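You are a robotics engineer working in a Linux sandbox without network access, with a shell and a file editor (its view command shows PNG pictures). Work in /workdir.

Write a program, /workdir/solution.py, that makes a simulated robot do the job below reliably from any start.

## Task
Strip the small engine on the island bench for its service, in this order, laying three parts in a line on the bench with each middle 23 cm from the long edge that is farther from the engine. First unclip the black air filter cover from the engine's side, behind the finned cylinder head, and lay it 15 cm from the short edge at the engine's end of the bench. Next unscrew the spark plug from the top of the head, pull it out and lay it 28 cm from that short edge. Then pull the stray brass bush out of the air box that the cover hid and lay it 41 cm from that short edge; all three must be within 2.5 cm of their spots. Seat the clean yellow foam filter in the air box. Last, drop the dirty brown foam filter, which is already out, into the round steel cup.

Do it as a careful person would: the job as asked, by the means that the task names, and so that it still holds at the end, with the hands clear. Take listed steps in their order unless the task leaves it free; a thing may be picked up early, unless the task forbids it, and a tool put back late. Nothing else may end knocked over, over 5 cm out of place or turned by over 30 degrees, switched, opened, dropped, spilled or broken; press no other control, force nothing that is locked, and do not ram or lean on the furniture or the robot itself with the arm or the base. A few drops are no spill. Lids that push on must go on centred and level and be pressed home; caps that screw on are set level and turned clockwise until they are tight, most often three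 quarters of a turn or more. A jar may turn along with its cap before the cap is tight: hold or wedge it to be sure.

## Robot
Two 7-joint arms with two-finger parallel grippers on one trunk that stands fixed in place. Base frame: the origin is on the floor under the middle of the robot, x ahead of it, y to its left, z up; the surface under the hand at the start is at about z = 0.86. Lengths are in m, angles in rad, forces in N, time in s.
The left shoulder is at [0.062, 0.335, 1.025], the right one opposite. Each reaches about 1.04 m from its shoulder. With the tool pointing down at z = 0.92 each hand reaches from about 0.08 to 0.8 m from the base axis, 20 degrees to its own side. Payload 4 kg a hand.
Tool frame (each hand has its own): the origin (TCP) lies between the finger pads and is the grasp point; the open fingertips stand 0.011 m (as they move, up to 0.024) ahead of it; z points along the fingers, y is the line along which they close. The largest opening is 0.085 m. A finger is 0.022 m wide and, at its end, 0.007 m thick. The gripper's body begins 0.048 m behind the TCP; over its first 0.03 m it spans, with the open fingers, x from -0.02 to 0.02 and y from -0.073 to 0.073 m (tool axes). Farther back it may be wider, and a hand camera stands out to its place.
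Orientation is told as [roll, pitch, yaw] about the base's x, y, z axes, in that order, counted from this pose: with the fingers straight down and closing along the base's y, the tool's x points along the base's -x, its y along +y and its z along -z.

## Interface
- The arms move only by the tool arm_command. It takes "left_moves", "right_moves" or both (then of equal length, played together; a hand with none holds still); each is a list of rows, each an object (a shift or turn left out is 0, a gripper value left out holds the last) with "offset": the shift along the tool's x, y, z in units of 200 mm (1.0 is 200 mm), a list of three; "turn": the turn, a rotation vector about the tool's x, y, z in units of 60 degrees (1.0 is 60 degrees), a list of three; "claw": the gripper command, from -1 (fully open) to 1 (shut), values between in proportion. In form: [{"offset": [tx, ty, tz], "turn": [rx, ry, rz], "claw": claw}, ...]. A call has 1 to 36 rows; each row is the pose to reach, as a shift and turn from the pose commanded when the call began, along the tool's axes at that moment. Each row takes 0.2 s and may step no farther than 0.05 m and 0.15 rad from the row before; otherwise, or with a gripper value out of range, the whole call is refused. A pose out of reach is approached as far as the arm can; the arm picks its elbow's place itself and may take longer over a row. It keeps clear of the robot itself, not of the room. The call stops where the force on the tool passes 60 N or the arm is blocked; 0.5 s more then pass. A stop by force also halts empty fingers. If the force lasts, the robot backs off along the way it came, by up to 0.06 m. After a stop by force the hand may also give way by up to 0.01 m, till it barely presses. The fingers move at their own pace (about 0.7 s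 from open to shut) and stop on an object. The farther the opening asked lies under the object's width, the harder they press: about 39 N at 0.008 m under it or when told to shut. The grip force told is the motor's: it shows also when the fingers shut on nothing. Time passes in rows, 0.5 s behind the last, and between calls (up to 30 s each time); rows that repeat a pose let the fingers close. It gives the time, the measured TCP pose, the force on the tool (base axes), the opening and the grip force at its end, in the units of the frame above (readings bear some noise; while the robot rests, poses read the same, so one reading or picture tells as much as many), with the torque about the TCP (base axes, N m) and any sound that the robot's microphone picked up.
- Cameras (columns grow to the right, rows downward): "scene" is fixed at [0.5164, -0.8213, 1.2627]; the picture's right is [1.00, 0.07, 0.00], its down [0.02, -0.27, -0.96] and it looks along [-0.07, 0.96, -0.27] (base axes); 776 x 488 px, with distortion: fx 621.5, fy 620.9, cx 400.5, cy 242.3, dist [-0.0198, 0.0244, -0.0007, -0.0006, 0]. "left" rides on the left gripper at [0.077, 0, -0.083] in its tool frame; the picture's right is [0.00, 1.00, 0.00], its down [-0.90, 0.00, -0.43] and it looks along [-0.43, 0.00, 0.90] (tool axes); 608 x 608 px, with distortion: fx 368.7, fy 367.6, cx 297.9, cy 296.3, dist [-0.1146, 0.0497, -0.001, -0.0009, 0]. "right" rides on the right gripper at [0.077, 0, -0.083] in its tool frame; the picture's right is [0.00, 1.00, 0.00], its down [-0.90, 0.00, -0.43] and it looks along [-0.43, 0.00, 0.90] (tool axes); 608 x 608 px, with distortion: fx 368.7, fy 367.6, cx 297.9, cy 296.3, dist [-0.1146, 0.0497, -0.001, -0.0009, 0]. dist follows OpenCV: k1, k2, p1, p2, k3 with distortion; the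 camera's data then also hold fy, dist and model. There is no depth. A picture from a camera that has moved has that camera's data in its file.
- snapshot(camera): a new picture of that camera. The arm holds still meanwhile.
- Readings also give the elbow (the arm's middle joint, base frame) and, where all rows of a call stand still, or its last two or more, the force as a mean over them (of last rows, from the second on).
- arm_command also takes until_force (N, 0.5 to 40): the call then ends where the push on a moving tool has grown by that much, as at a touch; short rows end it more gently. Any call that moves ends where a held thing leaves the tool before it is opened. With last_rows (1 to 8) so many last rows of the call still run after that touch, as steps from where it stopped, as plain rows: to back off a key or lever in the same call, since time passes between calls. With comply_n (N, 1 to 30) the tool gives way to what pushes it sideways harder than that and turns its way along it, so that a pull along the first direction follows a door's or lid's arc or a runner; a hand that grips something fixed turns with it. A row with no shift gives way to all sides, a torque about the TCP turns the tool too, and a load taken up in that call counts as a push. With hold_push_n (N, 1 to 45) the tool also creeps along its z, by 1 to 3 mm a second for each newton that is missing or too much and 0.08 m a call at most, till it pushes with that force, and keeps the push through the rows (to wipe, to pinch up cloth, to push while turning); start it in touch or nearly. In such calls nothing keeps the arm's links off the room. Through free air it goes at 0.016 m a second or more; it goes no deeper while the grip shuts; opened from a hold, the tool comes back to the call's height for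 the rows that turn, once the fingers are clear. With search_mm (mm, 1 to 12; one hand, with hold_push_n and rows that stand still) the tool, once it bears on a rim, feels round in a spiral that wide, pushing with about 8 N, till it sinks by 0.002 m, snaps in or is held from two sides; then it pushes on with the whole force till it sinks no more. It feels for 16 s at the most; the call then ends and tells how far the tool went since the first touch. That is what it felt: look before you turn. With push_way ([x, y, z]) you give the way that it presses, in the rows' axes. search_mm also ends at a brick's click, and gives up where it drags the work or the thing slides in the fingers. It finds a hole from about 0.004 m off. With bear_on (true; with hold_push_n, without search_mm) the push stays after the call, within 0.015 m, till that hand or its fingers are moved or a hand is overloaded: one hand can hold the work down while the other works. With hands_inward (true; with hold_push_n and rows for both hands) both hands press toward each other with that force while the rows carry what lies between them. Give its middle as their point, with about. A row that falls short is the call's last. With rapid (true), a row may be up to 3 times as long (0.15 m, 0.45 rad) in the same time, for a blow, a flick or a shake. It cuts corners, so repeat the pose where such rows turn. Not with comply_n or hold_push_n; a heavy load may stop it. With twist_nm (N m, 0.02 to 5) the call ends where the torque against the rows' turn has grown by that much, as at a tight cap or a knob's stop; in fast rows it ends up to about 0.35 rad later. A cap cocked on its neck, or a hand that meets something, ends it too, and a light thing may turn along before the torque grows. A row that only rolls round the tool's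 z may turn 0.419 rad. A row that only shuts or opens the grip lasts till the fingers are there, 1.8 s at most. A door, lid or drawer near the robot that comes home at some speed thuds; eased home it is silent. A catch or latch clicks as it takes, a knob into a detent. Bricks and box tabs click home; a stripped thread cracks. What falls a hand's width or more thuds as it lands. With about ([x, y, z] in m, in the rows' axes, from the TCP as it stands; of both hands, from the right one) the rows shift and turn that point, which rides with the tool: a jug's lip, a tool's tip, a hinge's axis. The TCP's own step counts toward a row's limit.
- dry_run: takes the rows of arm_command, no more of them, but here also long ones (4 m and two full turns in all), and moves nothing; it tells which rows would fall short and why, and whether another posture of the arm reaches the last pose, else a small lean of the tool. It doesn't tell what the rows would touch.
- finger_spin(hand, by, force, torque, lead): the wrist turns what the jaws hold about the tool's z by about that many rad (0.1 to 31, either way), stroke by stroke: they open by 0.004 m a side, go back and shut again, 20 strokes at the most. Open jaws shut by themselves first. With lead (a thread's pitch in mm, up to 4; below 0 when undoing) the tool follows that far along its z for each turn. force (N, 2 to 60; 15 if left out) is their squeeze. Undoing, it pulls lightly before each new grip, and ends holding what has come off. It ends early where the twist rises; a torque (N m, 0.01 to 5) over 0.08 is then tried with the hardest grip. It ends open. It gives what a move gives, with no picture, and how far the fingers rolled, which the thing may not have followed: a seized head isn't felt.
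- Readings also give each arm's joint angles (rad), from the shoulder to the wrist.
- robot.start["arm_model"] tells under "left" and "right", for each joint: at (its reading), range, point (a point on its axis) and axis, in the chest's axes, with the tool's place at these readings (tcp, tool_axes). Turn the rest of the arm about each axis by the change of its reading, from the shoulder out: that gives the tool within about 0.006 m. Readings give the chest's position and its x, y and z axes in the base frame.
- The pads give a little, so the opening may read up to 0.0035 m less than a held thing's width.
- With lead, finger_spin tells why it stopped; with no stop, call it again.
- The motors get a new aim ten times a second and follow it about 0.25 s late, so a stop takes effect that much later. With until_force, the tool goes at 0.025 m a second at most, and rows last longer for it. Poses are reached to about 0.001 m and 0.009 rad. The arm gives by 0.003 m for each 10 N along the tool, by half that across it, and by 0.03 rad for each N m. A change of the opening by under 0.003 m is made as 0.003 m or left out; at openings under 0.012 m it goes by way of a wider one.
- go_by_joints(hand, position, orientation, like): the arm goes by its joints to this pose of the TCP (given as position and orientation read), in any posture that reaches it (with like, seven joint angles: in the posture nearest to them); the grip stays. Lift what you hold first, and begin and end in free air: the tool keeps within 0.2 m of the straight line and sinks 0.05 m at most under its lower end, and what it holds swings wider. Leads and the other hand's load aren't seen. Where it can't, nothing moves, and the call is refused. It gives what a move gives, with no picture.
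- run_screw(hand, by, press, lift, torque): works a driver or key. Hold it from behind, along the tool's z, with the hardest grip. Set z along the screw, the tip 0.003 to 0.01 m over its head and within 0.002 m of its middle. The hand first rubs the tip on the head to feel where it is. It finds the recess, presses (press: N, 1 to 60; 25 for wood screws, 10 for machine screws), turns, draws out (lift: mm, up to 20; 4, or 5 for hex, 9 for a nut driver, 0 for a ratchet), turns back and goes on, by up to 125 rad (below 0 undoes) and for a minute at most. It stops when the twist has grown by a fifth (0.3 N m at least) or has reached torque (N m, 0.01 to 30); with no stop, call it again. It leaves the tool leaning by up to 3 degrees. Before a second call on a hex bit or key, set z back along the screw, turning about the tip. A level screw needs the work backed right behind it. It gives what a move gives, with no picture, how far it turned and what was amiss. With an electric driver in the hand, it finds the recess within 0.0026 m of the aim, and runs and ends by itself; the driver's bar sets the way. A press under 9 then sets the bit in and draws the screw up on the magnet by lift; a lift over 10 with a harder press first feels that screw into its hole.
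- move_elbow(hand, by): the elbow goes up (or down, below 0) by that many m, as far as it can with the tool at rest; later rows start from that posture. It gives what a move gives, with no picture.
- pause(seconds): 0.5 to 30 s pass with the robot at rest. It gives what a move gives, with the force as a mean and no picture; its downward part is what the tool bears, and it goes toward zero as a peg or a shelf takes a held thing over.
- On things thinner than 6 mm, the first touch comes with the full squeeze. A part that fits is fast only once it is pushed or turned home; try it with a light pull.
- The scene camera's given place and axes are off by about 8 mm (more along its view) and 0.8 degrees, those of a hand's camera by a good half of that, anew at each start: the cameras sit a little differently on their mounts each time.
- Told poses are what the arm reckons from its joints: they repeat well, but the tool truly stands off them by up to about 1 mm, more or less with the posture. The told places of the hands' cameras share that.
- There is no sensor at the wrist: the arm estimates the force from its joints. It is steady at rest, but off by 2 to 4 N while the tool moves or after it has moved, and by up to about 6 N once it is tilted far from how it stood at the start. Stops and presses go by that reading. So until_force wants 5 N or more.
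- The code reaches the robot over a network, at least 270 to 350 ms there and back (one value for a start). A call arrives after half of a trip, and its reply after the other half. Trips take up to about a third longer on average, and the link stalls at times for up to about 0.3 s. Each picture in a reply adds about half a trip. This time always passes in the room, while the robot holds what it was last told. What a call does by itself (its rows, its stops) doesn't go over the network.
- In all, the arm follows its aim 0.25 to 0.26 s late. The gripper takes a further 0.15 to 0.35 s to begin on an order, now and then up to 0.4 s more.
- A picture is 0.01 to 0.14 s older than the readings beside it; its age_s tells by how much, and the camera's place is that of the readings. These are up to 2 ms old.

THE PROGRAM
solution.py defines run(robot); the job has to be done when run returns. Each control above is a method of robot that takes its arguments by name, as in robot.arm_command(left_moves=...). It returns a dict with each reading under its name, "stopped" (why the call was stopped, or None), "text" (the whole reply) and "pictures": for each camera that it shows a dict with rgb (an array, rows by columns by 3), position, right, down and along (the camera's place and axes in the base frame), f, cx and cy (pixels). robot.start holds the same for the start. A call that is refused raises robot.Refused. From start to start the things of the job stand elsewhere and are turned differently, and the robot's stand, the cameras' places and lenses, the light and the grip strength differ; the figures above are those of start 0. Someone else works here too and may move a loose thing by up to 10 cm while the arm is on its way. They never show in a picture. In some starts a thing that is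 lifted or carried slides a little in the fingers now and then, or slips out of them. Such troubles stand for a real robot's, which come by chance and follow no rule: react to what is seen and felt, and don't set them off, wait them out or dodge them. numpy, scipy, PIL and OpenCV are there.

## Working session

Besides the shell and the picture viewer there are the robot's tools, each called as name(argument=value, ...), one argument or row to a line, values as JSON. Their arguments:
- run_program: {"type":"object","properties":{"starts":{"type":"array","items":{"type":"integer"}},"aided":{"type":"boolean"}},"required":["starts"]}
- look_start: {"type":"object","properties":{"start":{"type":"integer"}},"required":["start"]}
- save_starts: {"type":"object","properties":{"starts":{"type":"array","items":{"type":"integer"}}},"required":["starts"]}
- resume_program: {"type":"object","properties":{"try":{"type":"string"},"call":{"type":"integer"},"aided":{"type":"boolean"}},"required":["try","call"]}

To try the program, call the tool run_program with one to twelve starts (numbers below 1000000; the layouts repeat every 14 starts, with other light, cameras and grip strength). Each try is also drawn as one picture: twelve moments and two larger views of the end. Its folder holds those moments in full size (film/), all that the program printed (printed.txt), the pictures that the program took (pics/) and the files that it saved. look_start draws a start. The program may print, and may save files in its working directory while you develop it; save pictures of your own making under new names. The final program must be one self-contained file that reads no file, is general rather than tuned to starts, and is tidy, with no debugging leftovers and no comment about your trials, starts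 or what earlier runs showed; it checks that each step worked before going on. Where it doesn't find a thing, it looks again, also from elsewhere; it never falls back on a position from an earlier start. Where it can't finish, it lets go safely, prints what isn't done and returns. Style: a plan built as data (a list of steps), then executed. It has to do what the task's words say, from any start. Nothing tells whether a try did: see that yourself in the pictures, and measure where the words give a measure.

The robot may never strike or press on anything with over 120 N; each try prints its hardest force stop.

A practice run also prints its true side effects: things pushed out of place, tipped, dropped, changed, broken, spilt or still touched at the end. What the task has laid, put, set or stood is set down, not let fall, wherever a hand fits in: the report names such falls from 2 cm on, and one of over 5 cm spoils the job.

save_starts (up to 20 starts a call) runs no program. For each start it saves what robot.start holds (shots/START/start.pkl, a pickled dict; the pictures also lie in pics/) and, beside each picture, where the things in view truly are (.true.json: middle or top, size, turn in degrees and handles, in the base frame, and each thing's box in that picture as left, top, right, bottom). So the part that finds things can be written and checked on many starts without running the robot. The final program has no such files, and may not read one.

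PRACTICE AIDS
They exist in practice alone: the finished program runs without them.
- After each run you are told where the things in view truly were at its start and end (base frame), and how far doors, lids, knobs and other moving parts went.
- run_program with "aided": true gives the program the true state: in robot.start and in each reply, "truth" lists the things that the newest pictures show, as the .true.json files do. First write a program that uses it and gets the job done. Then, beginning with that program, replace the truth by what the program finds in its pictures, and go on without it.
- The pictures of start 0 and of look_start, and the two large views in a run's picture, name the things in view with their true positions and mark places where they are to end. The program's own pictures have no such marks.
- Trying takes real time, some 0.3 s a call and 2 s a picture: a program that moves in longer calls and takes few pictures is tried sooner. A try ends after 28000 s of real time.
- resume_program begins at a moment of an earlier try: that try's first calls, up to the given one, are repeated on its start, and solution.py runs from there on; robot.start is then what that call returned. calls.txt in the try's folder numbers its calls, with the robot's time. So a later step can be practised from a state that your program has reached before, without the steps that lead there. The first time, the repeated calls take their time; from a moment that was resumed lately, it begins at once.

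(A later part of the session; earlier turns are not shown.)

```bash
cd /workdir; ls; ls runs; cat dev/vision.py
```

```text
dev
m_left.png
m_right.png
m_scene.png
pics
runs
shots
solution.py
start0
summ.py
z.png
002_start0
003_start0
004_start0
005_start1
005_start2
005_start3
005_start4
006_start10
006_start13
006_start5
006_start6
006_start7
006_start9
007_start11
007_start8
"""Strips a small engine for its service: cover, plug and bush off, clean filter in, dirty filter into the cup."""
import math
from dataclasses import dataclass
from functools import partial
from typing import Callable

import cv2
import numpy as np
from scipy.optimize import least_squares
from scipy.spatial.transform import Rotation

PI = math.pi
UP = np.array([0.0, 0.0, 1.0])

# Heights above the floor and sizes of the parts, in m. A flat pose is (x, y, yaw).
BENCH_Z = 0.86
CUP_RIM_Z = BENCH_Z + 0.05
BOX_FLOOR_Z = BENCH_Z + 0.129
HEAD_Z = BENCH_Z + 0.186
BOX_ON_ENGINE = (0.11, 0.035)
ENGINE_BULK = ((-0.12, -0.10), (0.16, 0.16))
WORK_AREA = ((0.0, 0.0), (0.72, 0.80))


def turn_z(angle):
    c, s = math.cos(angle), math.sin(angle)
    return np.array([[c, -s, 0.0], [s, c, 0.0], [0.0, 0.0, 1.0]])


def placed(pose, points):
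    """Points given in the frame of a flat pose, in the base frame."""
    return np.asarray(points, float) @ turn_z(pose[2]).T + [pose[0], pose[1], 0.0]


def local(pose, points):
    """Points given in the base frame, in the frame of a flat pose."""
    return (np.asarray(points, float) - [pose[0], pose[1], 0.0]) @ turn_z(pose[2])


def at(place, z):
    return np.array([place[0], place[1], z])


def apart(a, b):
    return math.hypot(a[0] - b[0], a[1] - b[1])


def nearest_turn(angle, wanted, period):
    """The angle, give or take whole periods, that lies nearest to the wanted one."""
    return angle + period * round((wanted - angle) / period)


# ---------------------------------------------------------------- pictures

class Camera:
    """A hand camera; its mount is the shift and turn by which it sits off its told place."""

    def __init__(self):
        self.mount = np.zeros(6)


class View:
    """A picture of a hand camera, with the hand and its load masked out."""

    def __init__(self, picture, camera, loaded=False):
        self.picture, self.camera = picture, camera
        self.rgb = np.asarray(picture["rgb"], np.float32)
        self.told = np.array([picture[key] for key in ("right", "down", "along")], float)
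        self.free = np.ones(self.rgb.shape[:2], np.uint8)
        hand = [(0, 235), (135, 235), (135, 310), (400, 310), (400, 700), (0, 700)] if loaded else \
               [(0, 500), (105, 500), (105, 345), (195, 345), (400, 520), (400, 700), (0, 700)]
        for side in (-1, 1):
            cv2.fillPoly(self.free, [np.int32([(picture["cx"] + side * u, v) for u, v in hand])], 0)

    def frame(self, mount=None):
        mount = self.camera.mount if mount is None else mount
        return self.picture["position"] + mount[:3] @ self.told, Rotation.from_rotvec(mount[3:]).as_matrix() @ self.told

    def project(self, points, mount=None):
        eye, axes = self.frame(mount)
        q = (np.asarray(points) - eye) @ axes.T
        depth = np.maximum(q[..., 2], 1e-3)
        x, y = np.clip(q[..., 0] / depth, -3, 3), np.clip(q[..., 1] / depth, -3, 3)
        k1, k2, p1, p2, k3 = self.picture["dist"]
        r = x * x + y * y
        gain = 1 + r * (k1 + r * (k2 + r * k3))
        u = x * gain + 2 * p1 * x * y + p2 * (r + 2 * x * x)
        v = y * gain + 2 * p2 * x * y + p1 * (r + 2 * y * y)
        return np.stack([self.picture["cx"] + self.picture["f"] * u, self.picture["cy"] + self.picture["fy"] * v], -1)

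    def sample(self, pixels):
        """The colours at a grid of pixels, and which of them show the room."""
        u, v = np.float32(pixels[..., 0]), np.float32(pixels[..., 1])
        colour = cv2.remap(self.rgb, u, v, cv2.INTER_LINEAR, borderMode=cv2.BORDER_REPLICATE)
        return colour, cv2.remap(self.free, u, v, cv2.INTER_NEAREST) > 0

    def middle(self, z):
        """Where the middle of the picture's free part meets the height z."""
        eye, axes = self.frame()
        ray = axes[2] - 0.15 * axes[1]
        return eye + ray * (z - eye[2]) / ray[2]


class TopView:
    """A view redrawn from straight above on the plane at height z."""

    def __init__(self, view, centre, half, z, cell):
        n = int(half / cell)
        self.view, self.z, self.cell = view, z, cell
        x, y = np.meshgrid(*(c + np.arange(-n, n + 1) * cell for c in centre[:2]), indexing="ij")
        self.points = np.stack([x, y, np.full(x.shape, z)], -1)
        self.colour, self.seen = view.sample(view.project(self.points))
        self.open = self.seen.copy()
        self.wood = self.light = self.yellowness = self.redness = None

    def compare_with(self, wood):
        """Tells the colours against that of the bench's wood, which takes out exposure and colour cast."""
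        self.wood = wood
        red, self.light, blue = np.moveaxis(cv2.GaussianBlur(self.colour, (0, 0), 0.6) / wood, 2, 0)
        self.yellowness = (self.light - blue) / (self.light + 0.25)
        self.redness = (red - self.light) / (red + 0.25)
        return self

    def read(self, layer, points):
        """A layer's values where these points appear."""
        cells = np.round((self.cast(points) - self.points[0, 0, :2]) / self.cell).astype(int).clip(0, len(layer) - 1)
        return layer[cells[:, 0], cells[:, 1]]

    def cast(self, points):
        """Where points off the plane appear on it."""
        eye = self.view.frame()[0]
        return (eye + (points - eye) * (eye[2] - self.z) / np.maximum(eye[2] - points[:, 2:], 0.02))[:, :2]

    def behind(self, points):
        """The cells that a convex body with these corners hides."""
        cells = np.int32((self.cast(points) - self.points[0, 0, :2]) / self.cell)[:, ::-1]
        return cv2.fillConvexPoly(np.zeros(self.seen.shape, np.uint8), cv2.convexHull(cells.copy()), 1) > 0

    def blobs(self, mask, least_width=0.0):
        """The outlines of a mask's wholly seen patches, less what is narrower than least_width."""
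        size = int(least_width / self.cell) | 1
        mask = cv2.morphologyEx(np.uint8(mask & self.open), cv2.MORPH_OPEN,
                                cv2.getStructuringElement(cv2.MORPH_ELLIPSE, (size, size)))
        inner = cv2.erode(np.uint8(self.seen), np.ones((3, 3)))
        contours = [c[:, 0, ::-1].T for c in cv2.findContours(mask, cv2.RETR_EXTERNAL, cv2.CHAIN_APPROX_NONE)[0]]
        return [self.points[i, j, :2] for i, j in contours if len(i) >= 12 and inner[i, j].all()]


# ---------------------------------------------------------------- outlines
# An outline is rows of (x, y, z, outward normal, polarity); polarity is 1 if lighter inside, -1 if darker, 0 if unknown.

def polyline(corners, z, polarity, step):
    rows = []
    for a, b in zip(np.array(corners[:-1], float), np.array(corners[1:], float)):
        n = max(2, round(apart(a, b) / step))
        way = (b - a) / apart(a, b)
        rows += [(*(a + (b - a) * (i + 0.5) / n), z, way[1], -way[0], 0, polarity) for i in range(n)]
    return np.array(rows)


def rectangle(x, y, z, polarity, step=0.004):
    return polyline([(-x, -y), (x, -y), (x, y), (-x, y), (-x, -y)], z, polarity, step)


def circle(radius, z, polarity, n, x=0.0, y=0.0):
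    return np.array([(x + radius * math.cos(a), y + radius * math.sin(a), z, math.cos(a), math.sin(a), 0, polarity)
                     for a in np.arange(n) * 2 * PI / n])


def raised(outline, z):
    return outline + [0, 0, z, 0, 0, 0, 0]


BENCH_CORNER = polyline([(0, 0.4), (0, 0), (0.45, 0)], BENCH_Z, 1, 0.008)
HEAD_TOP = rectangle(0.06, 0.06, HEAD_Z, 0)
HEAD_BOLTS = np.vstack([circle(0.00355, HEAD_Z + 0.01, -1, 16, x, y) for x in (-0.044, 0.044) for y in (-0.044, 0.044)])
CUP_RIM = np.vstack([circle(radius, CUP_RIM_Z, 0, 48) for radius in (0.047, 0.05)])
COVER_RIB = rectangle(0.023, 0.006, 0.03, 0, 0.002)
LYING_PLUG = np.vstack([
    polyline([(0.020, 0.0095), (0.008, 0.0095), (0.008, -0.0095), (0.020, -0.0095), (0.020, -0.006), (0.033, -0.006),
              (0.033, 0.006), (0.020, 0.006), (0.020, 0.0095)], 0.011, -1, 0.002),
    polyline([(-0.004, 0.006), (-0.028, 0.006)], 0.011, 0, 0.003),
    polyline([(-0.028, -0.006), (-0.004, -0.006)], 0.011, 0, 0.003)])


def search(view, outline, centre, span, yaws, cell):
    """The flat pose within span of centre at which an outline best meets the view's edges, and its score (up to 1)."""
    pad = int(np.hypot(outline[:, 0], outline[:, 1]).max() / cell) + 2
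    top = TopView(view, centre, span + pad * cell, outline[0, 2], cell)
    gx, gy = np.gradient(cv2.GaussianBlur(np.log(top.colour.mean(2) + 25), (0, 0), 1.0))
    weight = cv2.erode(np.uint8(top.seen), np.ones((5, 5))) / (np.hypot(gx, gy) + 0.04)
    gx, gy = gx * weight, gy * weight
    n = len(gx) - 2 * pad
    best_pose, best_score = None, -np.inf
    for yaw in yaws:
        score = np.zeros((n, n), np.float32)
        cells = np.round(outline[:, :3] @ turn_z(yaw).T / cell).astype(int) + pad
        for (i, j, _), (nx, ny, _), polarity in zip(cells, outline[:, 3:6] @ turn_z(yaw).T, outline[:, 6]):
            a, b = gx[i:i + n, j:j + n], gy[i:i + n, j:j + n]
            across = a * nx + b * ny
            score += -polarity * across if polarity else np.abs(across) - np.abs(a * ny - b * nx)
        i, j = np.unravel_index(score.argmax(), score.shape)
        if score[i, j] / len(outline) > best_score:
            best_pose, best_score = np.array([*top.points[i + pad, j + pad, :2], yaw]), score[i, j] / len(outline)
    return best_pose, best_score


def trace(view, outline, pose, reach):
    """The outline's points that have an edge within reach pixels, with that edge's pixel and normal."""
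    points = placed(pose, outline[:, :3])
    outward = outline[:, 3:6] @ turn_z(pose[2]).T
    pixels = view.project(points)
    along = view.project(points + 1e-4 * np.cross(UP, outward)) - pixels
    normals = np.column_stack([along[:, 1], -along[:, 0]]) / (np.linalg.norm(along, axis=1)[:, None] + 1e-12)
    normals *= np.sign(((view.project(points + 1e-4 * outward) - pixels) * normals).sum(1))[:, None]
    steps = np.arange(-reach - 2, reach + 2.1, 0.5)
    colour, seen = view.sample(pixels[:, None] + steps[:, None] * normals[:, None])
    slope = np.gradient(cv2.GaussianBlur(colour, (7, 1), 1.2), axis=1)
    polarity = outline[:, 6:]
    edge = np.where(polarity == 0, np.linalg.norm(slope, axis=2) / math.sqrt(3), -polarity * slope.mean(2))
    peak = (edge[:, 1:-1] >= edge[:, :-2]) & (edge[:, 1:-1] > edge[:, 2:])
    k = (peak * edge[:, 1:-1] / (1 + 2 * (steps[1:-1] / reach) ** 2)).argmax(1) + 1
    rows = np.arange(len(k))
    before, top, after = (edge[rows, k + d] for d in (-1, 0, 1))
    shift = steps[k] + 0.25 * (before - after) / np.minimum(before - 2 * top + after, -1e-6)
    found = seen.all(1) & peak[rows, k - 1] & (top > 1.5)
    return outline[found, :3], (pixels + shift[:, None] * normals)[found], normals[found]


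# ---------------------------------------------------------------- the bench, the engine and the cameras

class Site:
    """The bench's frame has its origin at the corner the task measures from; the engine's is on the plug's axis."""

    def __init__(self):
        self.bench = self.engine = None

    @property
    def box(self):
        return np.array([*placed(self.engine, [*BOX_ON_ENGINE, 0.0])[:2], self.engine[2]])

    def measure(self, head_views, corner_views):
        """Fits both frames and the cameras' mounts to (view, rough pose) pairs; gives the misfit in pixels."""
        sightings = [(view, pose, 0) for view, pose in head_views] + [(view, pose, 1) for view, pose in corner_views]
        cameras = list({id(view.camera): view.camera for view, _, _ in sightings}.values())
        owner = [[camera is view.camera for camera in cameras].index(True) for view, _, _ in sightings]
        leeway = np.tile([0.0025] * 3 + [0.0045] * 3, len(cameras))

        def misfit(x, edges):
            frames, mounts = x[:6].reshape(2, 3), x[6:].reshape(-1, 6)
            return np.concatenate([x[6:] / leeway] + [
                ((view.project(placed(frames[kind], points), mounts[i]) - pixels) * normals).sum(1)
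                for (view, _, kind), i, (points, pixels, normals) in zip(sightings, owner, edges)])

        x = np.concatenate([head_views[0][1], corner_views[0][1]] + [camera.mount for camera in cameras])
        edges = [trace(view, (HEAD_TOP, BENCH_CORNER)[kind], pose, 8) for view, pose, kind in sightings]
        outlines = np.vstack([HEAD_TOP, HEAD_BOLTS]), BENCH_CORNER
        for reach, loss in ((4, "soft_l1"), (3, "cauchy"), (2, "cauchy"), (2, "cauchy")):
            fit = least_squares(misfit, x, args=(edges,), loss=loss, f_scale=0.7, x_scale=0.001)
            x = fit.x
            self.engine, self.bench = x[:3], x[3:6]
            for camera, mount in zip(cameras, x[6:].reshape(-1, 6)):
                camera.mount = mount
            edges = [trace(view, outlines[kind], x[3 * kind:3 * kind + 3], reach) for view, _, kind in sightings]
        return np.median(np.abs(fit.fun))

    def on_bench(self, view):
        """The top view of the bench's open surface."""
        top = TopView(view, view.middle(BENCH_Z), min(0.45, view.frame()[0][2] - BENCH_Z + 0.05), BENCH_Z, 0.0015)
        top.open &= top.behind(placed(self.bench, box_corners(*WORK_AREA, (BENCH_Z, BENCH_Z + 0.03))))
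        top.open &= ~top.behind(placed(self.engine, box_corners(*ENGINE_BULK, (BENCH_Z, HEAD_Z - 0.06))))
        return top.compare_with(wood_colour(top.colour[top.open] if top.open.any() else top.colour[top.seen]))

    def in_box(self, view):
        """The top view of the air box's floor."""
        return TopView(view, self.box, 0.05, BOX_FLOOR_Z, 0.0007).compare_with(self.on_bench(view).wood)


def wood_colour(colours):
    """Its brightness is that of the lit wood, its hue that of the wood that is not overexposed."""
    light = np.percentile(colours[:, 1], 75) + 1
    wood = colours[colours[:, 1] + 1 > 0.65 * light] + 1
    wood = wood[wood[:, 0] <= max(248, np.percentile(wood[:, 0], 10))]
    return light * np.median(wood / wood[:, 1:2], axis=0)


def box_corners(low, high, heights):
    return np.array([(x, y, z) for x in (low[0], high[0]) for y in (low[1], high[1]) for z in heights])


# ---------------------------------------------------------------- the loose things
# Each finder takes a top view and gives the thing's flat pose, or None.

def block(x, y, height, rounding):
    """The corners of an upright block with rounded sides."""
    return np.array([(math.copysign(x - rounding, math.cos(a)) + rounding * math.cos(a),
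                      math.copysign(y - rounding, math.sin(a)) + rounding * math.sin(a), z)
                     for a in (np.arange(16) + 0.5) * PI / 8 for z in (0.0, height)])


FOAM_BODY = block(0.031, 0.030, 0.024, 0.004)
COVER_BODY = block(0.0395, 0.0395, 0.013, 0.005)
BUSH_BODY = block(0.013, 0.013, 0.012, 0.013)
AROUND = circle(1, 0, 0, 24)[:, :2]


def fit_body(top, blobs, body, tolerance):
    """The flat pose at which a convex body's silhouette best matches one of the blobs."""
    def extent(pose):
        return (top.cast(placed(pose, body) + top.z * UP) @ AROUND.T).max(0)

    best_pose, best_error = None, tolerance
    for blob in blobs:
        (x, y), sides, angle = cv2.minAreaRect(np.float32(blob))
        if not 1.2 * body[:, 0].max() < max(sides) < 3.6 * body[:, 0].max():
            continue
        reach = (blob @ AROUND.T).max(0) + top.cell / 2
        fit = least_squares(lambda pose: extent(pose) - reach, [x, y, math.radians(angle)],
                            loss="soft_l1", f_scale=0.001, x_scale=[0.001, 0.001, 0.03], max_nfev=30)
        error = np.abs(fit.fun).mean()
        if error < best_error:
            best_pose, best_error = fit.x, error
    return best_pose


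def brown(top):
    return (top.light < 0.4 + 2.5 * top.yellowness) & (top.yellowness > 0.01) & (top.yellowness < 0.15)


def find_clean_foam(top):
    return fit_body(top, top.blobs(top.yellowness > 0.15, 0.008), FOAM_BODY, 0.004)


def find_dirty_foam(top):
    return fit_body(top, top.blobs(brown(top), 0.012), FOAM_BODY, 0.004)


def find_bush(top):
    brass = cv2.morphologyEx(np.uint8(top.yellowness > 0.13), cv2.MORPH_CLOSE, np.ones((3, 3))) > 0
    return fit_body(top, top.blobs(brass), BUSH_BODY, 0.003)


def find_cover(top):
    """Its yaw is along the rib."""
    pose = fit_body(top, top.blobs((top.light < 0.7) & (top.yellowness < -0.015), 0.012), COVER_BODY, 0.003)
    if pose is None:
        return None
    rib, score = search(top.view, raised(COVER_RIB, top.z), pose, 0.004, [pose[2], pose[2] + PI / 2], 0.001)
    return np.array([*pose[:2], rib[2]]) if score > 0.16 else None


def find_plug(top):
    """Its yaw points from the terminal to the thread."""
    best_pose, best_score = None, 0.46
    for blob in top.blobs((top.light < 0.55) & (top.redness > 0.07), 0.004):
        centre, sides, _ = cv2.minAreaRect(np.float32(blob))
        if 0.015 < max(sides) < 0.045 and min(sides) > 0.009:
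            pose, score = search(top.view, raised(LYING_PLUG, top.z), centre, 0.034, np.arange(0, 2 * PI, 0.1), 0.001)
            porcelain = placed(pose, [(x, 0, top.z + 0.012) for x in (-0.008, -0.014, -0.02)])
            if score > best_score and np.median(top.read(top.light, porcelain)) > 0.5:
                best_pose, best_score = pose, score
    return best_pose


def find_cup(top):
    pose, _ = search(top.view, CUP_RIM, top.view.middle(CUP_RIM_Z), 0.4 * len(top.seen) * top.cell, [0.0], 0.002)
    pose, score = search(top.view, CUP_RIM, pose, 0.004, [0.0], 0.001)
    share_seen = top.read(top.seen, placed(pose, CUP_RIM[:, :3])).mean()
    stands_free = top.read(top.open, at(pose, BENCH_Z)[None])[0]
    return pose if stands_free and share_seen > 0.6 and score > 0.42 * share_seen else None
```

```bash
cd /workdir; cat dev/control.py
```

```text
# ---------------------------------------------------------------- the arms
# A hand's pose is (x, y, z, lean about x, lean about y, heading); the heading is the side that its camera is on.

OPEN = 0.085
FINGERS_DOWN = np.diag([1.0, -1.0, -1.0])
CAMERA_IN_TOOL = np.array([0.077, 0.0, -0.083])
WRIST_BEHIND, WRIST_REACH = 0.31, 0.70
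ROWS_A_CALL = 20


class Setback(Exception):
    """Something went wrong that another attempt may mend."""


def axes_of(pose):
    return Rotation.from_rotvec([pose[3], pose[4], 0.0]).as_matrix() @ turn_z(pose[5]) @ FINGERS_DOWN


def shifted(pose, by):
    return pose + [*by, 0.0, 0.0, 0.0]


def lifted(pose, by):
    return shifted(pose, by * UP)


def swung(pose, angle):
    """A hand's pose turned about the vertical through the origin."""
    turn = turn_z(angle)
    return np.array([*turn @ pose[:3], *turn[:2, :2] @ pose[3:5], pose[5] + angle])


def fingertip_drop(pose, gap):
    """How far the lowest corner of the fingertips hangs under the TCP."""
    x, y, z = axes_of(pose)[2]
    return 0.011 * abs(x) + (gap / 2 + 0.007) * abs(y) - (0.024 - 0.013 * (gap / OPEN) ** 2.2) * z


class Arm:
    def __init__(self, robot, side, rest):
        self.robot, self.side, self.camera, self.reading = robot, side, Camera(), robot.start
        self.shoulder = np.add(robot.start["chest position"], robot.start["arm_model"][side]["point"][1])
        self.rest = self.stance(rest)
        self.aim = self.measured()
        self.hold = None  # while it holds something: the hand's pose, from the thing's foot, that sets it down

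    def told(self, name):
        return self.reading[f"{self.side}_{name}"]

    def bearing(self, place):
        return math.atan2(place[1] - self.shoulder[1], place[0] - self.shoulder[0])

    def measured(self):
        axes = Rotation.from_euler("xyz", self.told("orientation")).as_matrix() @ turn_z(PI) @ FINGERS_DOWN
        hinge = np.cross(-UP, axes[:, 2])
        lean = hinge / max(np.linalg.norm(hinge), 1e-9) * math.acos(np.clip(-axes[2, 2], -1, 1))
        ahead = Rotation.from_rotvec(-lean).apply(axes[:, 0])
        roll = self.told("joint angles")[6] * (1 if self.side == "right" else -1)
        heading = nearest_turn(math.atan2(ahead[1], ahead[0]), self.bearing(self.told("position")) + roll, 2 * PI)
        return np.array([*self.told("position"), *lean[:2], heading])

    def stance(self, point, heading=None, lean=0.0):
        """The pose at a point that leans away from the shoulder by at least lean, and as far as the reach needs."""
        way, out, up = self.bearing(point), apart(point, self.shoulder), point[2] - self.shoulder[2]
        while lean < 0.9 and WRIST_REACH < math.hypot(out - WRIST_BEHIND * math.sin(lean),
                                                      up + WRIST_BEHIND * math.cos(lean)):
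            lean += 0.02
        return np.array([*point, lean * math.sin(way), -lean * math.cos(way), way if heading is None else heading])

    def viewpoint(self, point, distance, heading=None):
        """The pose from which the camera sees a point clear of the fingers."""
        sight = CAMERA_IN_TOOL + distance * np.array([-0.1, 0.0, 1.0])
        pose = self.stance(point + sight[2] * UP, heading, 0.15)
        return np.array([*point - axes_of(pose) @ sight, *pose[3:]])

    def command(self, rows, **options):
        self.reading = self.robot.arm_command(**{f"{self.side}_moves": rows}, **options)

    def move(self, *poses, step=0.04, touch=None, bound=False):
        """Goes through the poses in straight lines; gives False where a push of touch N ends that early.

        A bound hand grips something fixed, so that its readings are no guide to its aim."""
        path, last = [], self.aim
        for pose in poses:
            change = pose - last
            rows = max(np.linalg.norm(change[:3]) / step, (np.linalg.norm(change[3:5]) + abs(change[5])) / 0.14)
            path += list(np.linspace(last, pose, math.ceil(rows - 1e-3) + 1)[1:])
            last = pose
        for first in range(0, len(path), ROWS_A_CALL):
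            part, axes = path[first:first + ROWS_A_CALL], axes_of(self.aim)
            self.command([{"offset": list((pose[:3] - self.aim[:3]) @ axes / 0.2),
                           "turn": list(Rotation.from_matrix(axes.T @ axes_of(pose)).as_rotvec() / (PI / 3))}
                          for pose in part], **({"until_force": touch} if touch else {}))
            stopped, off = self.reading["stopped"], self.measured() - part[-1]
            astray = not bound and (np.linalg.norm(off[:3]) > 0.008 or np.linalg.norm(off[3:]) > 0.05)
            self.aim = part[-1] + off * (1 if stopped or astray else 0 if bound else 0.5)
            if self.hold is not None and not self.grips():
                self.hold = None
                raise Setback("it slipped out of the fingers")
            if stopped and touch:
                return False
            if stopped or astray:
                raise Setback(f"the {self.side} arm did not arrive: {stopped or 'out of reach'}")
        return True

    def lower(self, pose, force=8):
        """Goes down into a place that should be free."""
        if not self.move(pose, step=0.01, touch=force):
            raise Setback("something is in the hand's way")

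    def touch_down(self, pose):
        """Feels down for a support that is expected at pose; gives how far above that it was met."""
        self.move(lifted(pose, 0.018))
        for _ in range(3):
            before = self.aim[2]
            self.move(lifted(pose, -0.015), step=0.005, touch=5)
            if self.aim[2] < pose[2] + 0.004 or before - self.aim[2] < 0.002:
                break
        return self.aim[2] - pose[2]

    def grip(self, gap):
        self.command([{"claw": 1 - 2 * gap / OPEN}])

    def grips(self):
        return self.told("grip_force") > 1.0 and self.told("finger_gap") > 0.005

    def release(self, *gaps):
        self.hold = None
        for gap in gaps:
            self.grip(gap)

    def look(self):
        if self.hold is None and self.told("finger_gap") < OPEN - 0.005:
            self.grip(OPEN)
        return View(self.robot.snapshot(camera=self.side)["pictures"][self.side], self.camera, self.hold is not None)


# ---------------------------------------------------------------- handling things on the bench

@dataclass(frozen=True)
class Thing:
    name: str
    find: Callable
    width: float = 0.0      # between the faces that are gripped
    opening: float = OPEN   # of the fingers on their way down
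    squeeze: float = 0.0    # the opening asked for while it is held
    tips: float = 0.0       # height of the fingertips over its foot
    waist: float = 0.0      # height of the gripped place over its foot
    symmetry: float = PI    # turn after which it can be gripped alike
    lean: float = 0.0       # of the hand, so that it still reaches where the thing is to go


COVER = Thing("air filter cover", find_cover, 0.012, 0.04, tips=0.0155, waist=0.024)
PLUG = Thing("spark plug", find_plug, 0.021, 0.045, tips=0.002, waist=0.01, lean=0.1)
BUSH = Thing("brass bush", find_bush, 0.026, 0.038, tips=0.003, waist=0.007, symmetry=PI / 4, lean=0.25)
CLEAN_FOAM = Thing("clean filter", find_clean_foam, 0.06, 0.082, 0.046, tips=0.013, waist=0.018, symmetry=PI / 2)
DIRTY_FOAM = Thing("dirty filter", find_dirty_foam, 0.06, 0.082, 0.046, tips=0.007, waist=0.014, symmetry=PI / 2)
CUP = Thing("steel cup", find_cup)

CARRY_Z, OVER_ENGINE_Z = BENCH_Z + 0.105, HEAD_Z + 0.085
ENGINE_ZONE = ((-0.20, -0.17), (0.24, 0.24))
HAND_PLAN = np.array([(-0.04, -0.075, 0), (-0.04, 0.075, 0), (0.04, -0.075, 0), (0.04, 0.075, 0), (0.12, 0, 0)])


def outside(points, area):
    """How far points lie outside a rectangle; below 0 within it."""
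    beyond = np.maximum(np.subtract(area[0], points[..., :2]), points[..., :2] - area[1])
    return np.linalg.norm(beyond.clip(0), axis=-1) + beyond.max(-1).clip(None, 0)


class Job:
    def __init__(self, robot):
        self.left = Arm(robot, "left", np.array([0.35, 0.45, 1.22]))
        self.right = Arm(robot, "right", np.array([0.30, -0.46, 1.20]))
        self.site = Site()
        self.overviews = []
        self.last_place = {}
        self.freed = set()

    def safe_height(self, poses):
        if self.site.engine is None:
            return OVER_ENGINE_Z
        return np.maximum(CARRY_Z, OVER_ENGINE_Z - 2.5 * outside(local(self.site.engine, poses[..., :3]), ENGINE_ZONE).clip(0))

    def travel(self, arm, goal):
        """Goes up, across and down, once the other arm is out of the way."""
        if goal is not arm.rest:
            self.park(self.right if arm is self.left else self.left)
        path = np.linspace(arm.aim, goal, math.ceil(apart(arm.aim, goal) / 0.03) + 2)
        path[:, 2] = np.maximum(path[:, 2], self.safe_height(path))
        arm.move(*path, goal)

    def park(self, arm):
        if np.linalg.norm(arm.aim[:3] - arm.rest[:3]) > 0.02:
            self.travel(arm, arm.rest)

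    def look_at(self, arm, point, distance=0.25, heading=None):
        pose = arm.viewpoint(point, distance, heading)
        self.travel(arm, lifted(pose, max(0.0, self.safe_height(pose) - pose[2])))
        return arm.look()

    def look_on_bench(self, arm, thing, place, distance=0.25):
        """The thing's flat pose (or None) as seen from over a place, and the top view."""
        top = self.site.on_bench(self.look_at(arm, at(place, BENCH_Z), distance))
        pose = thing.find(top)
        if pose is not None:
            self.last_place[thing] = pose
        return pose, top

    def locate(self, arm, thing):
        """Looks where the thing last was, then all over the bench; gives its flat pose (or None) and the top view."""
        hints = [self.last_place[thing]] if thing in self.last_place else [
            pose for pose in (thing.find(self.site.on_bench(view)) for view in self.overviews) if pose is not None][:1]
        grid = placed(self.site.bench, [(u, v, 0) for u in (0.13, 0.34, 0.55) for v in (0.12, 0.27, 0.42)])
        grid = sorted((place for place in grid if apart(place, arm.shoulder) < 0.9),
                      key=partial(apart, (hints or [arm.aim])[0]))
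        for place in hints + grid:
            pose, top = self.look_on_bench(arm, thing, place, 0.3)
            if pose is not None:
                break
        return pose, top

    def clearest_heading(self, arm, thing, pose, top, wanted):
        """The heading, of those that fit the thing, that keeps the fingers off other things and the hand off the engine."""
        clutter = top.seen & ((top.light < 0.4) | (np.abs(top.yellowness) > 0.07))
        fingers = [(x, side * (thing.opening / 2 + y), BENCH_Z)
                   for x in (-0.012, 0, 0.012) for y in (0.002, 0.008, 0.016) for side in (-1, 1)]

        def cost(heading):
            frame = (pose[0], pose[1], heading)
            intrusion = -outside(local(self.site.engine, placed(frame, HAND_PLAN)), ENGINE_BULK).min()
            return 6 * top.read(clutter, placed(frame, fingers)).mean() + 40 * max(0.0, intrusion) + \
                0.4 * abs(heading - wanted) + 9 * (abs(heading - arm.bearing(pose)) > 2.6)

        return min((nearest_turn(pose[2] + turn, arm.bearing(pose), 2 * PI)
                    for turn in np.arange(0, 2 * PI - 0.01, thing.symmetry)), key=cost)

    @staticmethod
    def grasp_pose(arm, thing, foot, heading):
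        pose = arm.stance(foot + 0.07 * UP, heading, thing.lean)
        height = thing.tips + max(fingertip_drop(pose, gap) for gap in (thing.opening, thing.squeeze or thing.width))
        along = axes_of(pose)[:, 2]
        return np.array([*foot + thing.waist * UP + along * (height - thing.waist) / along[2], *pose[3:]])

    def take(self, arm, thing, foot, heading):
        """Grips the thing that stands at foot, from a hover over it."""
        pose = self.grasp_pose(arm, thing, foot, heading)
        arm.grip(thing.opening)
        arm.move(lifted(pose, 0.04))
        arm.lower(pose)
        arm.grip(thing.squeeze)
        if not arm.grips():
            raise Setback(f"the fingers missed the {thing.name}")
        arm.hold = shifted(pose, -foot)

    def fetch(self, arm, thing, heading=None):
        """Picks the thing up from the bench; gives False if it is not there."""
        pose, top = self.locate(arm, thing)
        if pose is None:
            return False
        for _ in range(4):
            heading = self.clearest_heading(arm, thing, pose, top, arm.bearing(pose) if heading is None else heading)
            self.travel(arm, lifted(self.grasp_pose(arm, thing, at(pose, BENCH_Z), heading), 0.08))
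            expected, top = pose, self.site.on_bench(arm.look())
            pose = thing.find(top)
            if pose is None:
                pose, top = self.locate(arm, thing)
            elif apart(pose, expected) < 0.015:
                break
            if pose is None:
                return False
        if thing is not BUSH:
            heading = nearest_turn(pose[2], heading, thing.symmetry)
        self.take(arm, thing, at(pose, BENCH_Z), heading)
        return True

    def carry(self, arm, thing, goal):
        try:
            self.travel(arm, goal)
        finally:
            self.last_place[thing] = arm.aim

    def set_down(self, arm, thing, place):
        hold = arm.hold
        if np.linalg.norm(hold[3:5]) > 0.05:
            hold = swung(hold, arm.bearing(place) - math.atan2(hold[3], -hold[4]))
        pose = shifted(hold, at(place, BENCH_Z))
        self.carry(arm, thing, lifted(pose, 0.05))
        arm.touch_down(pose)
        gap = arm.told("finger_gap")
        arm.release(gap + 0.006, max(thing.opening, min(gap + 0.014, OPEN)))
        arm.move(lifted(arm.aim, 0.06))

    def spot(self, from_short_edge):
        return placed(self.site.bench, [from_short_edge, FROM_LONG_EDGE, BENCH_Z])


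# ---------------------------------------------------------------- the steps

FROM_LONG_EDGE = 0.23
SPOT_TOLERANCE = 0.016
PLUG_GRIP_Z = HEAD_Z + 0.029
BOX_RIM_Z = BOX_FLOOR_Z + 0.036
STROKE = 2 * PI / 3


def sight(view, outline, near=None):
    """The flat pose of the bench's corner or the cylinder head in a view, or None."""
    large = outline is BENCH_CORNER
    cell, fine = (0.004, 0.015) if large else (0.002, 0.04)
    if near is None:
        pose, score = search(view, outline, view.middle(outline[0, 2]), 0.3 if large else 0.2, np.arange(-0.4, 0.41, fine), cell)
    else:
        pose, score = search(view, outline, near, 0.035, near[2] + fine * np.arange(-4, 5), cell)
    normals = trace(view, outline, pose, 8)[2]
    both_ways = len(normals) > 20 and np.linalg.svd(normals, compute_uv=False)[1] > 2.5
    return pose if score > 0.33 and both_ways else None


def sight_first(job, arm, outline, places, distance):
    for place in places:
        view = job.look_at(arm, at(place, outline[0, 2]), distance, 0.0)
        pose = sight(view, outline)
        if pose is not None:
            return view, pose
    raise Setback("the bench's corner or the engine was not found")


def survey(job):
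    """Sights the bench's corner and the cylinder head from several sides, which also shows how the cameras sit."""
    left, right = job.left, job.right
    first = right.look()
    view, corner = sight_first(job, right, BENCH_CORNER, [(0.42, -0.2), (0.42, 0.0), (0.42, -0.4), (0.6, -0.2)], 0.45)
    middle = placed(corner, [0.1, 0.1, BENCH_Z])
    corner_views = [view, first, job.look_at(right, middle, 0.36, corner[2] + 1.7),
                    job.look_at(left, placed(corner, [0.1, 0.18, BENCH_Z]), 0.42)]
    beside = placed(corner, [(0.25, v, 0) for v in (0.6, 0.45, 0.72)] + [(0.45, 0.6, 0)])
    view, head = sight_first(job, left, HEAD_TOP, beside, 0.3)
    head_views = [view]
    for spin in (-PI / 2, PI / 2):
        job.travel(left, left.stance(at(head, HEAD_Z + 0.115), head[2] + spin))
        head_views.append(left.look())
    head_views.append(job.look_at(left, placed(head, [0.05, 0.01, HEAD_Z]), 0.23, head[2]))
    heads = [(view, pose) for view in head_views if (pose := sight(view, HEAD_TOP, head)) is not None]
    corners = [(view, pose) for view in corner_views if (pose := sight(view, BENCH_CORNER, corner)) is not None]
    if len(heads) < 3 or len(corners) < 3 or job.site.measure(heads, corners) > 0.6:
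        job.site = Site()
        raise Setback("the views of the bench and the engine do not agree")
    job.overviews = corner_views + head_views[:1]


def surveyed(job):
    return job.site.engine is not None


def unclip_cover(job):
    arm, box = job.left, job.site.box
    foot = at(box, BOX_RIM_Z - 0.005)
    job.travel(arm, lifted(job.grasp_pose(arm, COVER, foot, box[2]), 0.07))
    job.take(arm, COVER, foot, box[2])
    job.freed.add(COVER)
    job.last_place[COVER] = box
    arm.move(lifted(arm.aim, 0.022), step=0.005)


def unscrew_plug(job):
    """Turns the plug anticlockwise, stroke by stroke, until it follows a light pull."""
    arm, engine = job.left, job.site.engine

    def stroke_start():
        return arm.stance(at(engine, PLUG_GRIP_Z), engine[2] - STROKE / 2)

    def mid_plane():
        pose = arm.measured()
        across = axes_of(pose)[:2, 1]
        return [*across, across @ pose[:2]]

    job.travel(arm, lifted(stroke_start(), 0.06))
    arm.grip(0.04)
    arm.lower(stroke_start())
    for _ in range(24):
        arm.grip(0.0)
        if not arm.grips():
            raise Setback("the fingers missed the spark plug")
        planes = [mid_plane()]
        arm.move(arm.aim + [0, 0, 0, 0, 0, STROKE], bound=True)
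        planes.append(mid_plane())
        height = arm.measured()[2]
        arm.move(lifted(arm.aim, 0.004), bound=True)
        if arm.measured()[2] - height > 0.0025:
            break
        arm.move(lifted(arm.aim, -0.004), bound=True)
        arm.grip(0.036)
        # The gripped plug draws the hand onto its mid-plane, so two grips tell its axis better than the camera.
        axis = np.linalg.solve(np.array(planes)[:, :2], np.array(planes)[:, 2])
        if apart(axis, engine) < 0.006:
            engine[:2] = axis
        arm.move(stroke_start())
    else:
        raise Setback("the spark plug does not come free")
    job.freed.add(PLUG)
    job.last_place[PLUG] = engine
    arm.hold = np.array([-0.004, 0.0, 0.023, 0.0, -1.13, 0.0])  # leaning far over, so that the plug comes to lie
    arm.move(lifted(arm.aim, 0.02), step=0.005)


def pull_bush(job):
    arm, box = job.left, job.site.box
    for distance in (0.22, 0.27):
        pose = find_bush(job.site.in_box(job.look_at(arm, at(box, BOX_FLOOR_Z), distance, box[2])))
        if pose is not None:
            break
    else:
        raise Setback("the bush is not to be seen in the air box")
    foot = at(pose, BOX_FLOOR_Z)
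    arm.move(lifted(job.grasp_pose(arm, BUSH, foot, box[2]), 0.09))
    job.take(arm, BUSH, foot, box[2])
    job.freed.add(BUSH)
    job.last_place[BUSH] = box
    arm.move(lifted(arm.aim, 0.05), step=0.02)


def strip(part, take_off, from_short_edge, job):
    """Takes a part off the engine, or up from where it has fallen, and lays it on its spot."""
    if job.left.hold is None and not (part in job.freed and job.fetch(job.left, part)):
        take_off(job)
    job.set_down(job.left, part, job.spot(from_short_edge))


def lies_on_spot(part, from_short_edge, job):
    spot = job.spot(from_short_edge)
    for distance in (0.24, 0.32):
        pose, _ = job.look_on_bench(job.left, part, spot, distance)
        if pose is not None:
            return apart(pose, spot) < SPOT_TOLERANCE
    return False


def seat_filter(job):
    arm, box = job.left, job.site.box
    if arm.hold is not None or job.fetch(arm, CLEAN_FOAM, box[2]):
        pose = shifted(swung(arm.hold, box[2] - arm.hold[5]), at(box, BOX_FLOOR_Z + 0.02))
        job.carry(arm, CLEAN_FOAM, lifted(pose, 0.035))
        arm.move(pose, step=0.005, touch=5)
        arm.release(0.058, 0.072)
        arm.move(lifted(arm.aim, 0.045))
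    pose = arm.stance(at(box, BOX_FLOOR_Z + 0.046), box[2])
    if apart(arm.aim, pose) > 0.02:
        job.travel(arm, lifted(pose, 0.06))
    arm.grip(0.03)
    arm.touch_down(pose)
    arm.move(lifted(pose, 0.06))


def filter_is_seated(job):
    box = job.site.box
    for distance in (0.22, 0.27):
        pose = find_clean_foam(job.site.in_box(job.look_at(job.left, at(box, BOX_FLOOR_Z), distance, box[2])))
        if pose is not None and apart(pose, box) < 0.008:
            return True
    return False


def locate_cup(job):
    cup, _ = job.locate(job.right, CUP)
    if cup is None:
        raise Setback("the steel cup was not found")
    return cup


def discard_filter(job):
    arm = job.right
    cup = locate_cup(job)
    if arm.hold is None and not job.fetch(arm, DIRTY_FOAM):
        raise Setback("the dirty filter was not found")
    try:
        for _ in range(4):
            expected = cup
            cup, _ = job.look_on_bench(arm, CUP, cup, 0.26)
            if cup is None:
                cup = locate_cup(job)
            elif apart(cup, expected) < 0.015:
                break
    finally:
        job.last_place[DIRTY_FOAM] = arm.aim
    pose = arm.stance(at(cup, CUP_RIM_Z + 0.02), lean=min(0.3, np.linalg.norm(arm.hold[3:5])))
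    job.carry(arm, DIRTY_FOAM, lifted(pose, 0.035))
    arm.move(pose, step=0.01, touch=5)
    arm.release(0.072)
    arm.move(lifted(arm.aim, 0.06))


def filter_is_in_cup(job):
    cup, top = job.locate(job.right, CUP)
    if cup is None:
        return False
    inside, around = (top.read(brown(top), placed(cup, circle(radius, z, 0, 48)[:, :3])).mean()
                      for radius, z in ((0.015, BENCH_Z + 0.026), (0.055, CUP_RIM_Z)))
    return inside > 0.7 and around < 0.1


# ---------------------------------------------------------------- the plan

ATTEMPTS = 5


@dataclass(frozen=True)
class Step:
    what: str
    do: Callable
    check: Callable


def make_plan():
    parts = [("unclip", COVER, unclip_cover, 0.15), ("unscrew", PLUG, unscrew_plug, 0.28), ("pull out", BUSH, pull_bush, 0.41)]
    return [
        Step("measure the bench and the engine", survey, surveyed),
        *(Step(f"{verb} the {part.name} and lay it on its spot",
               partial(strip, part, take_off, from_short_edge), partial(lies_on_spot, part, from_short_edge))
          for verb, part, take_off, from_short_edge in parts),
        Step("seat the clean filter in the air box", seat_filter, filter_is_seated),
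        Step("drop the dirty filter into the steel cup", discard_filter, filter_is_in_cup),
    ]


def back_off(job):
    """Takes an empty hand up and away from whatever it is near."""
    for arm in (job.left, job.right):
        if arm.hold is None:
            if arm.grips():
                arm.grip(min(OPEN, arm.told("finger_gap") + 0.012))
            arm.move(lifted(arm.aim, max(0.0, job.safe_height(arm.aim) - arm.aim[2])))


def carry_out(job, step):
    for attempt in range(ATTEMPTS):
        try:
            if attempt:
                back_off(job)
            step.do(job)
            if step.check(job):
                return True
            print(f"{step.what}: not right yet")
        except Setback as setback:
            print(f"{step.what}: {setback}")
    return False


def run(robot):
    job, plan = Job(robot), make_plan()
    undone = list(plan)
    while undone and carry_out(job, undone[0]):
        undone.pop(0)
    if not undone:
        undone = [step for step in plan if not (step.check(job) or carry_out(job, step))]
    back_off(job)
    job.park(job.left)
    job.park(job.right)
    print("Not done: " + "; ".join(step.what for step in undone) if undone else "The job is done.")
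```

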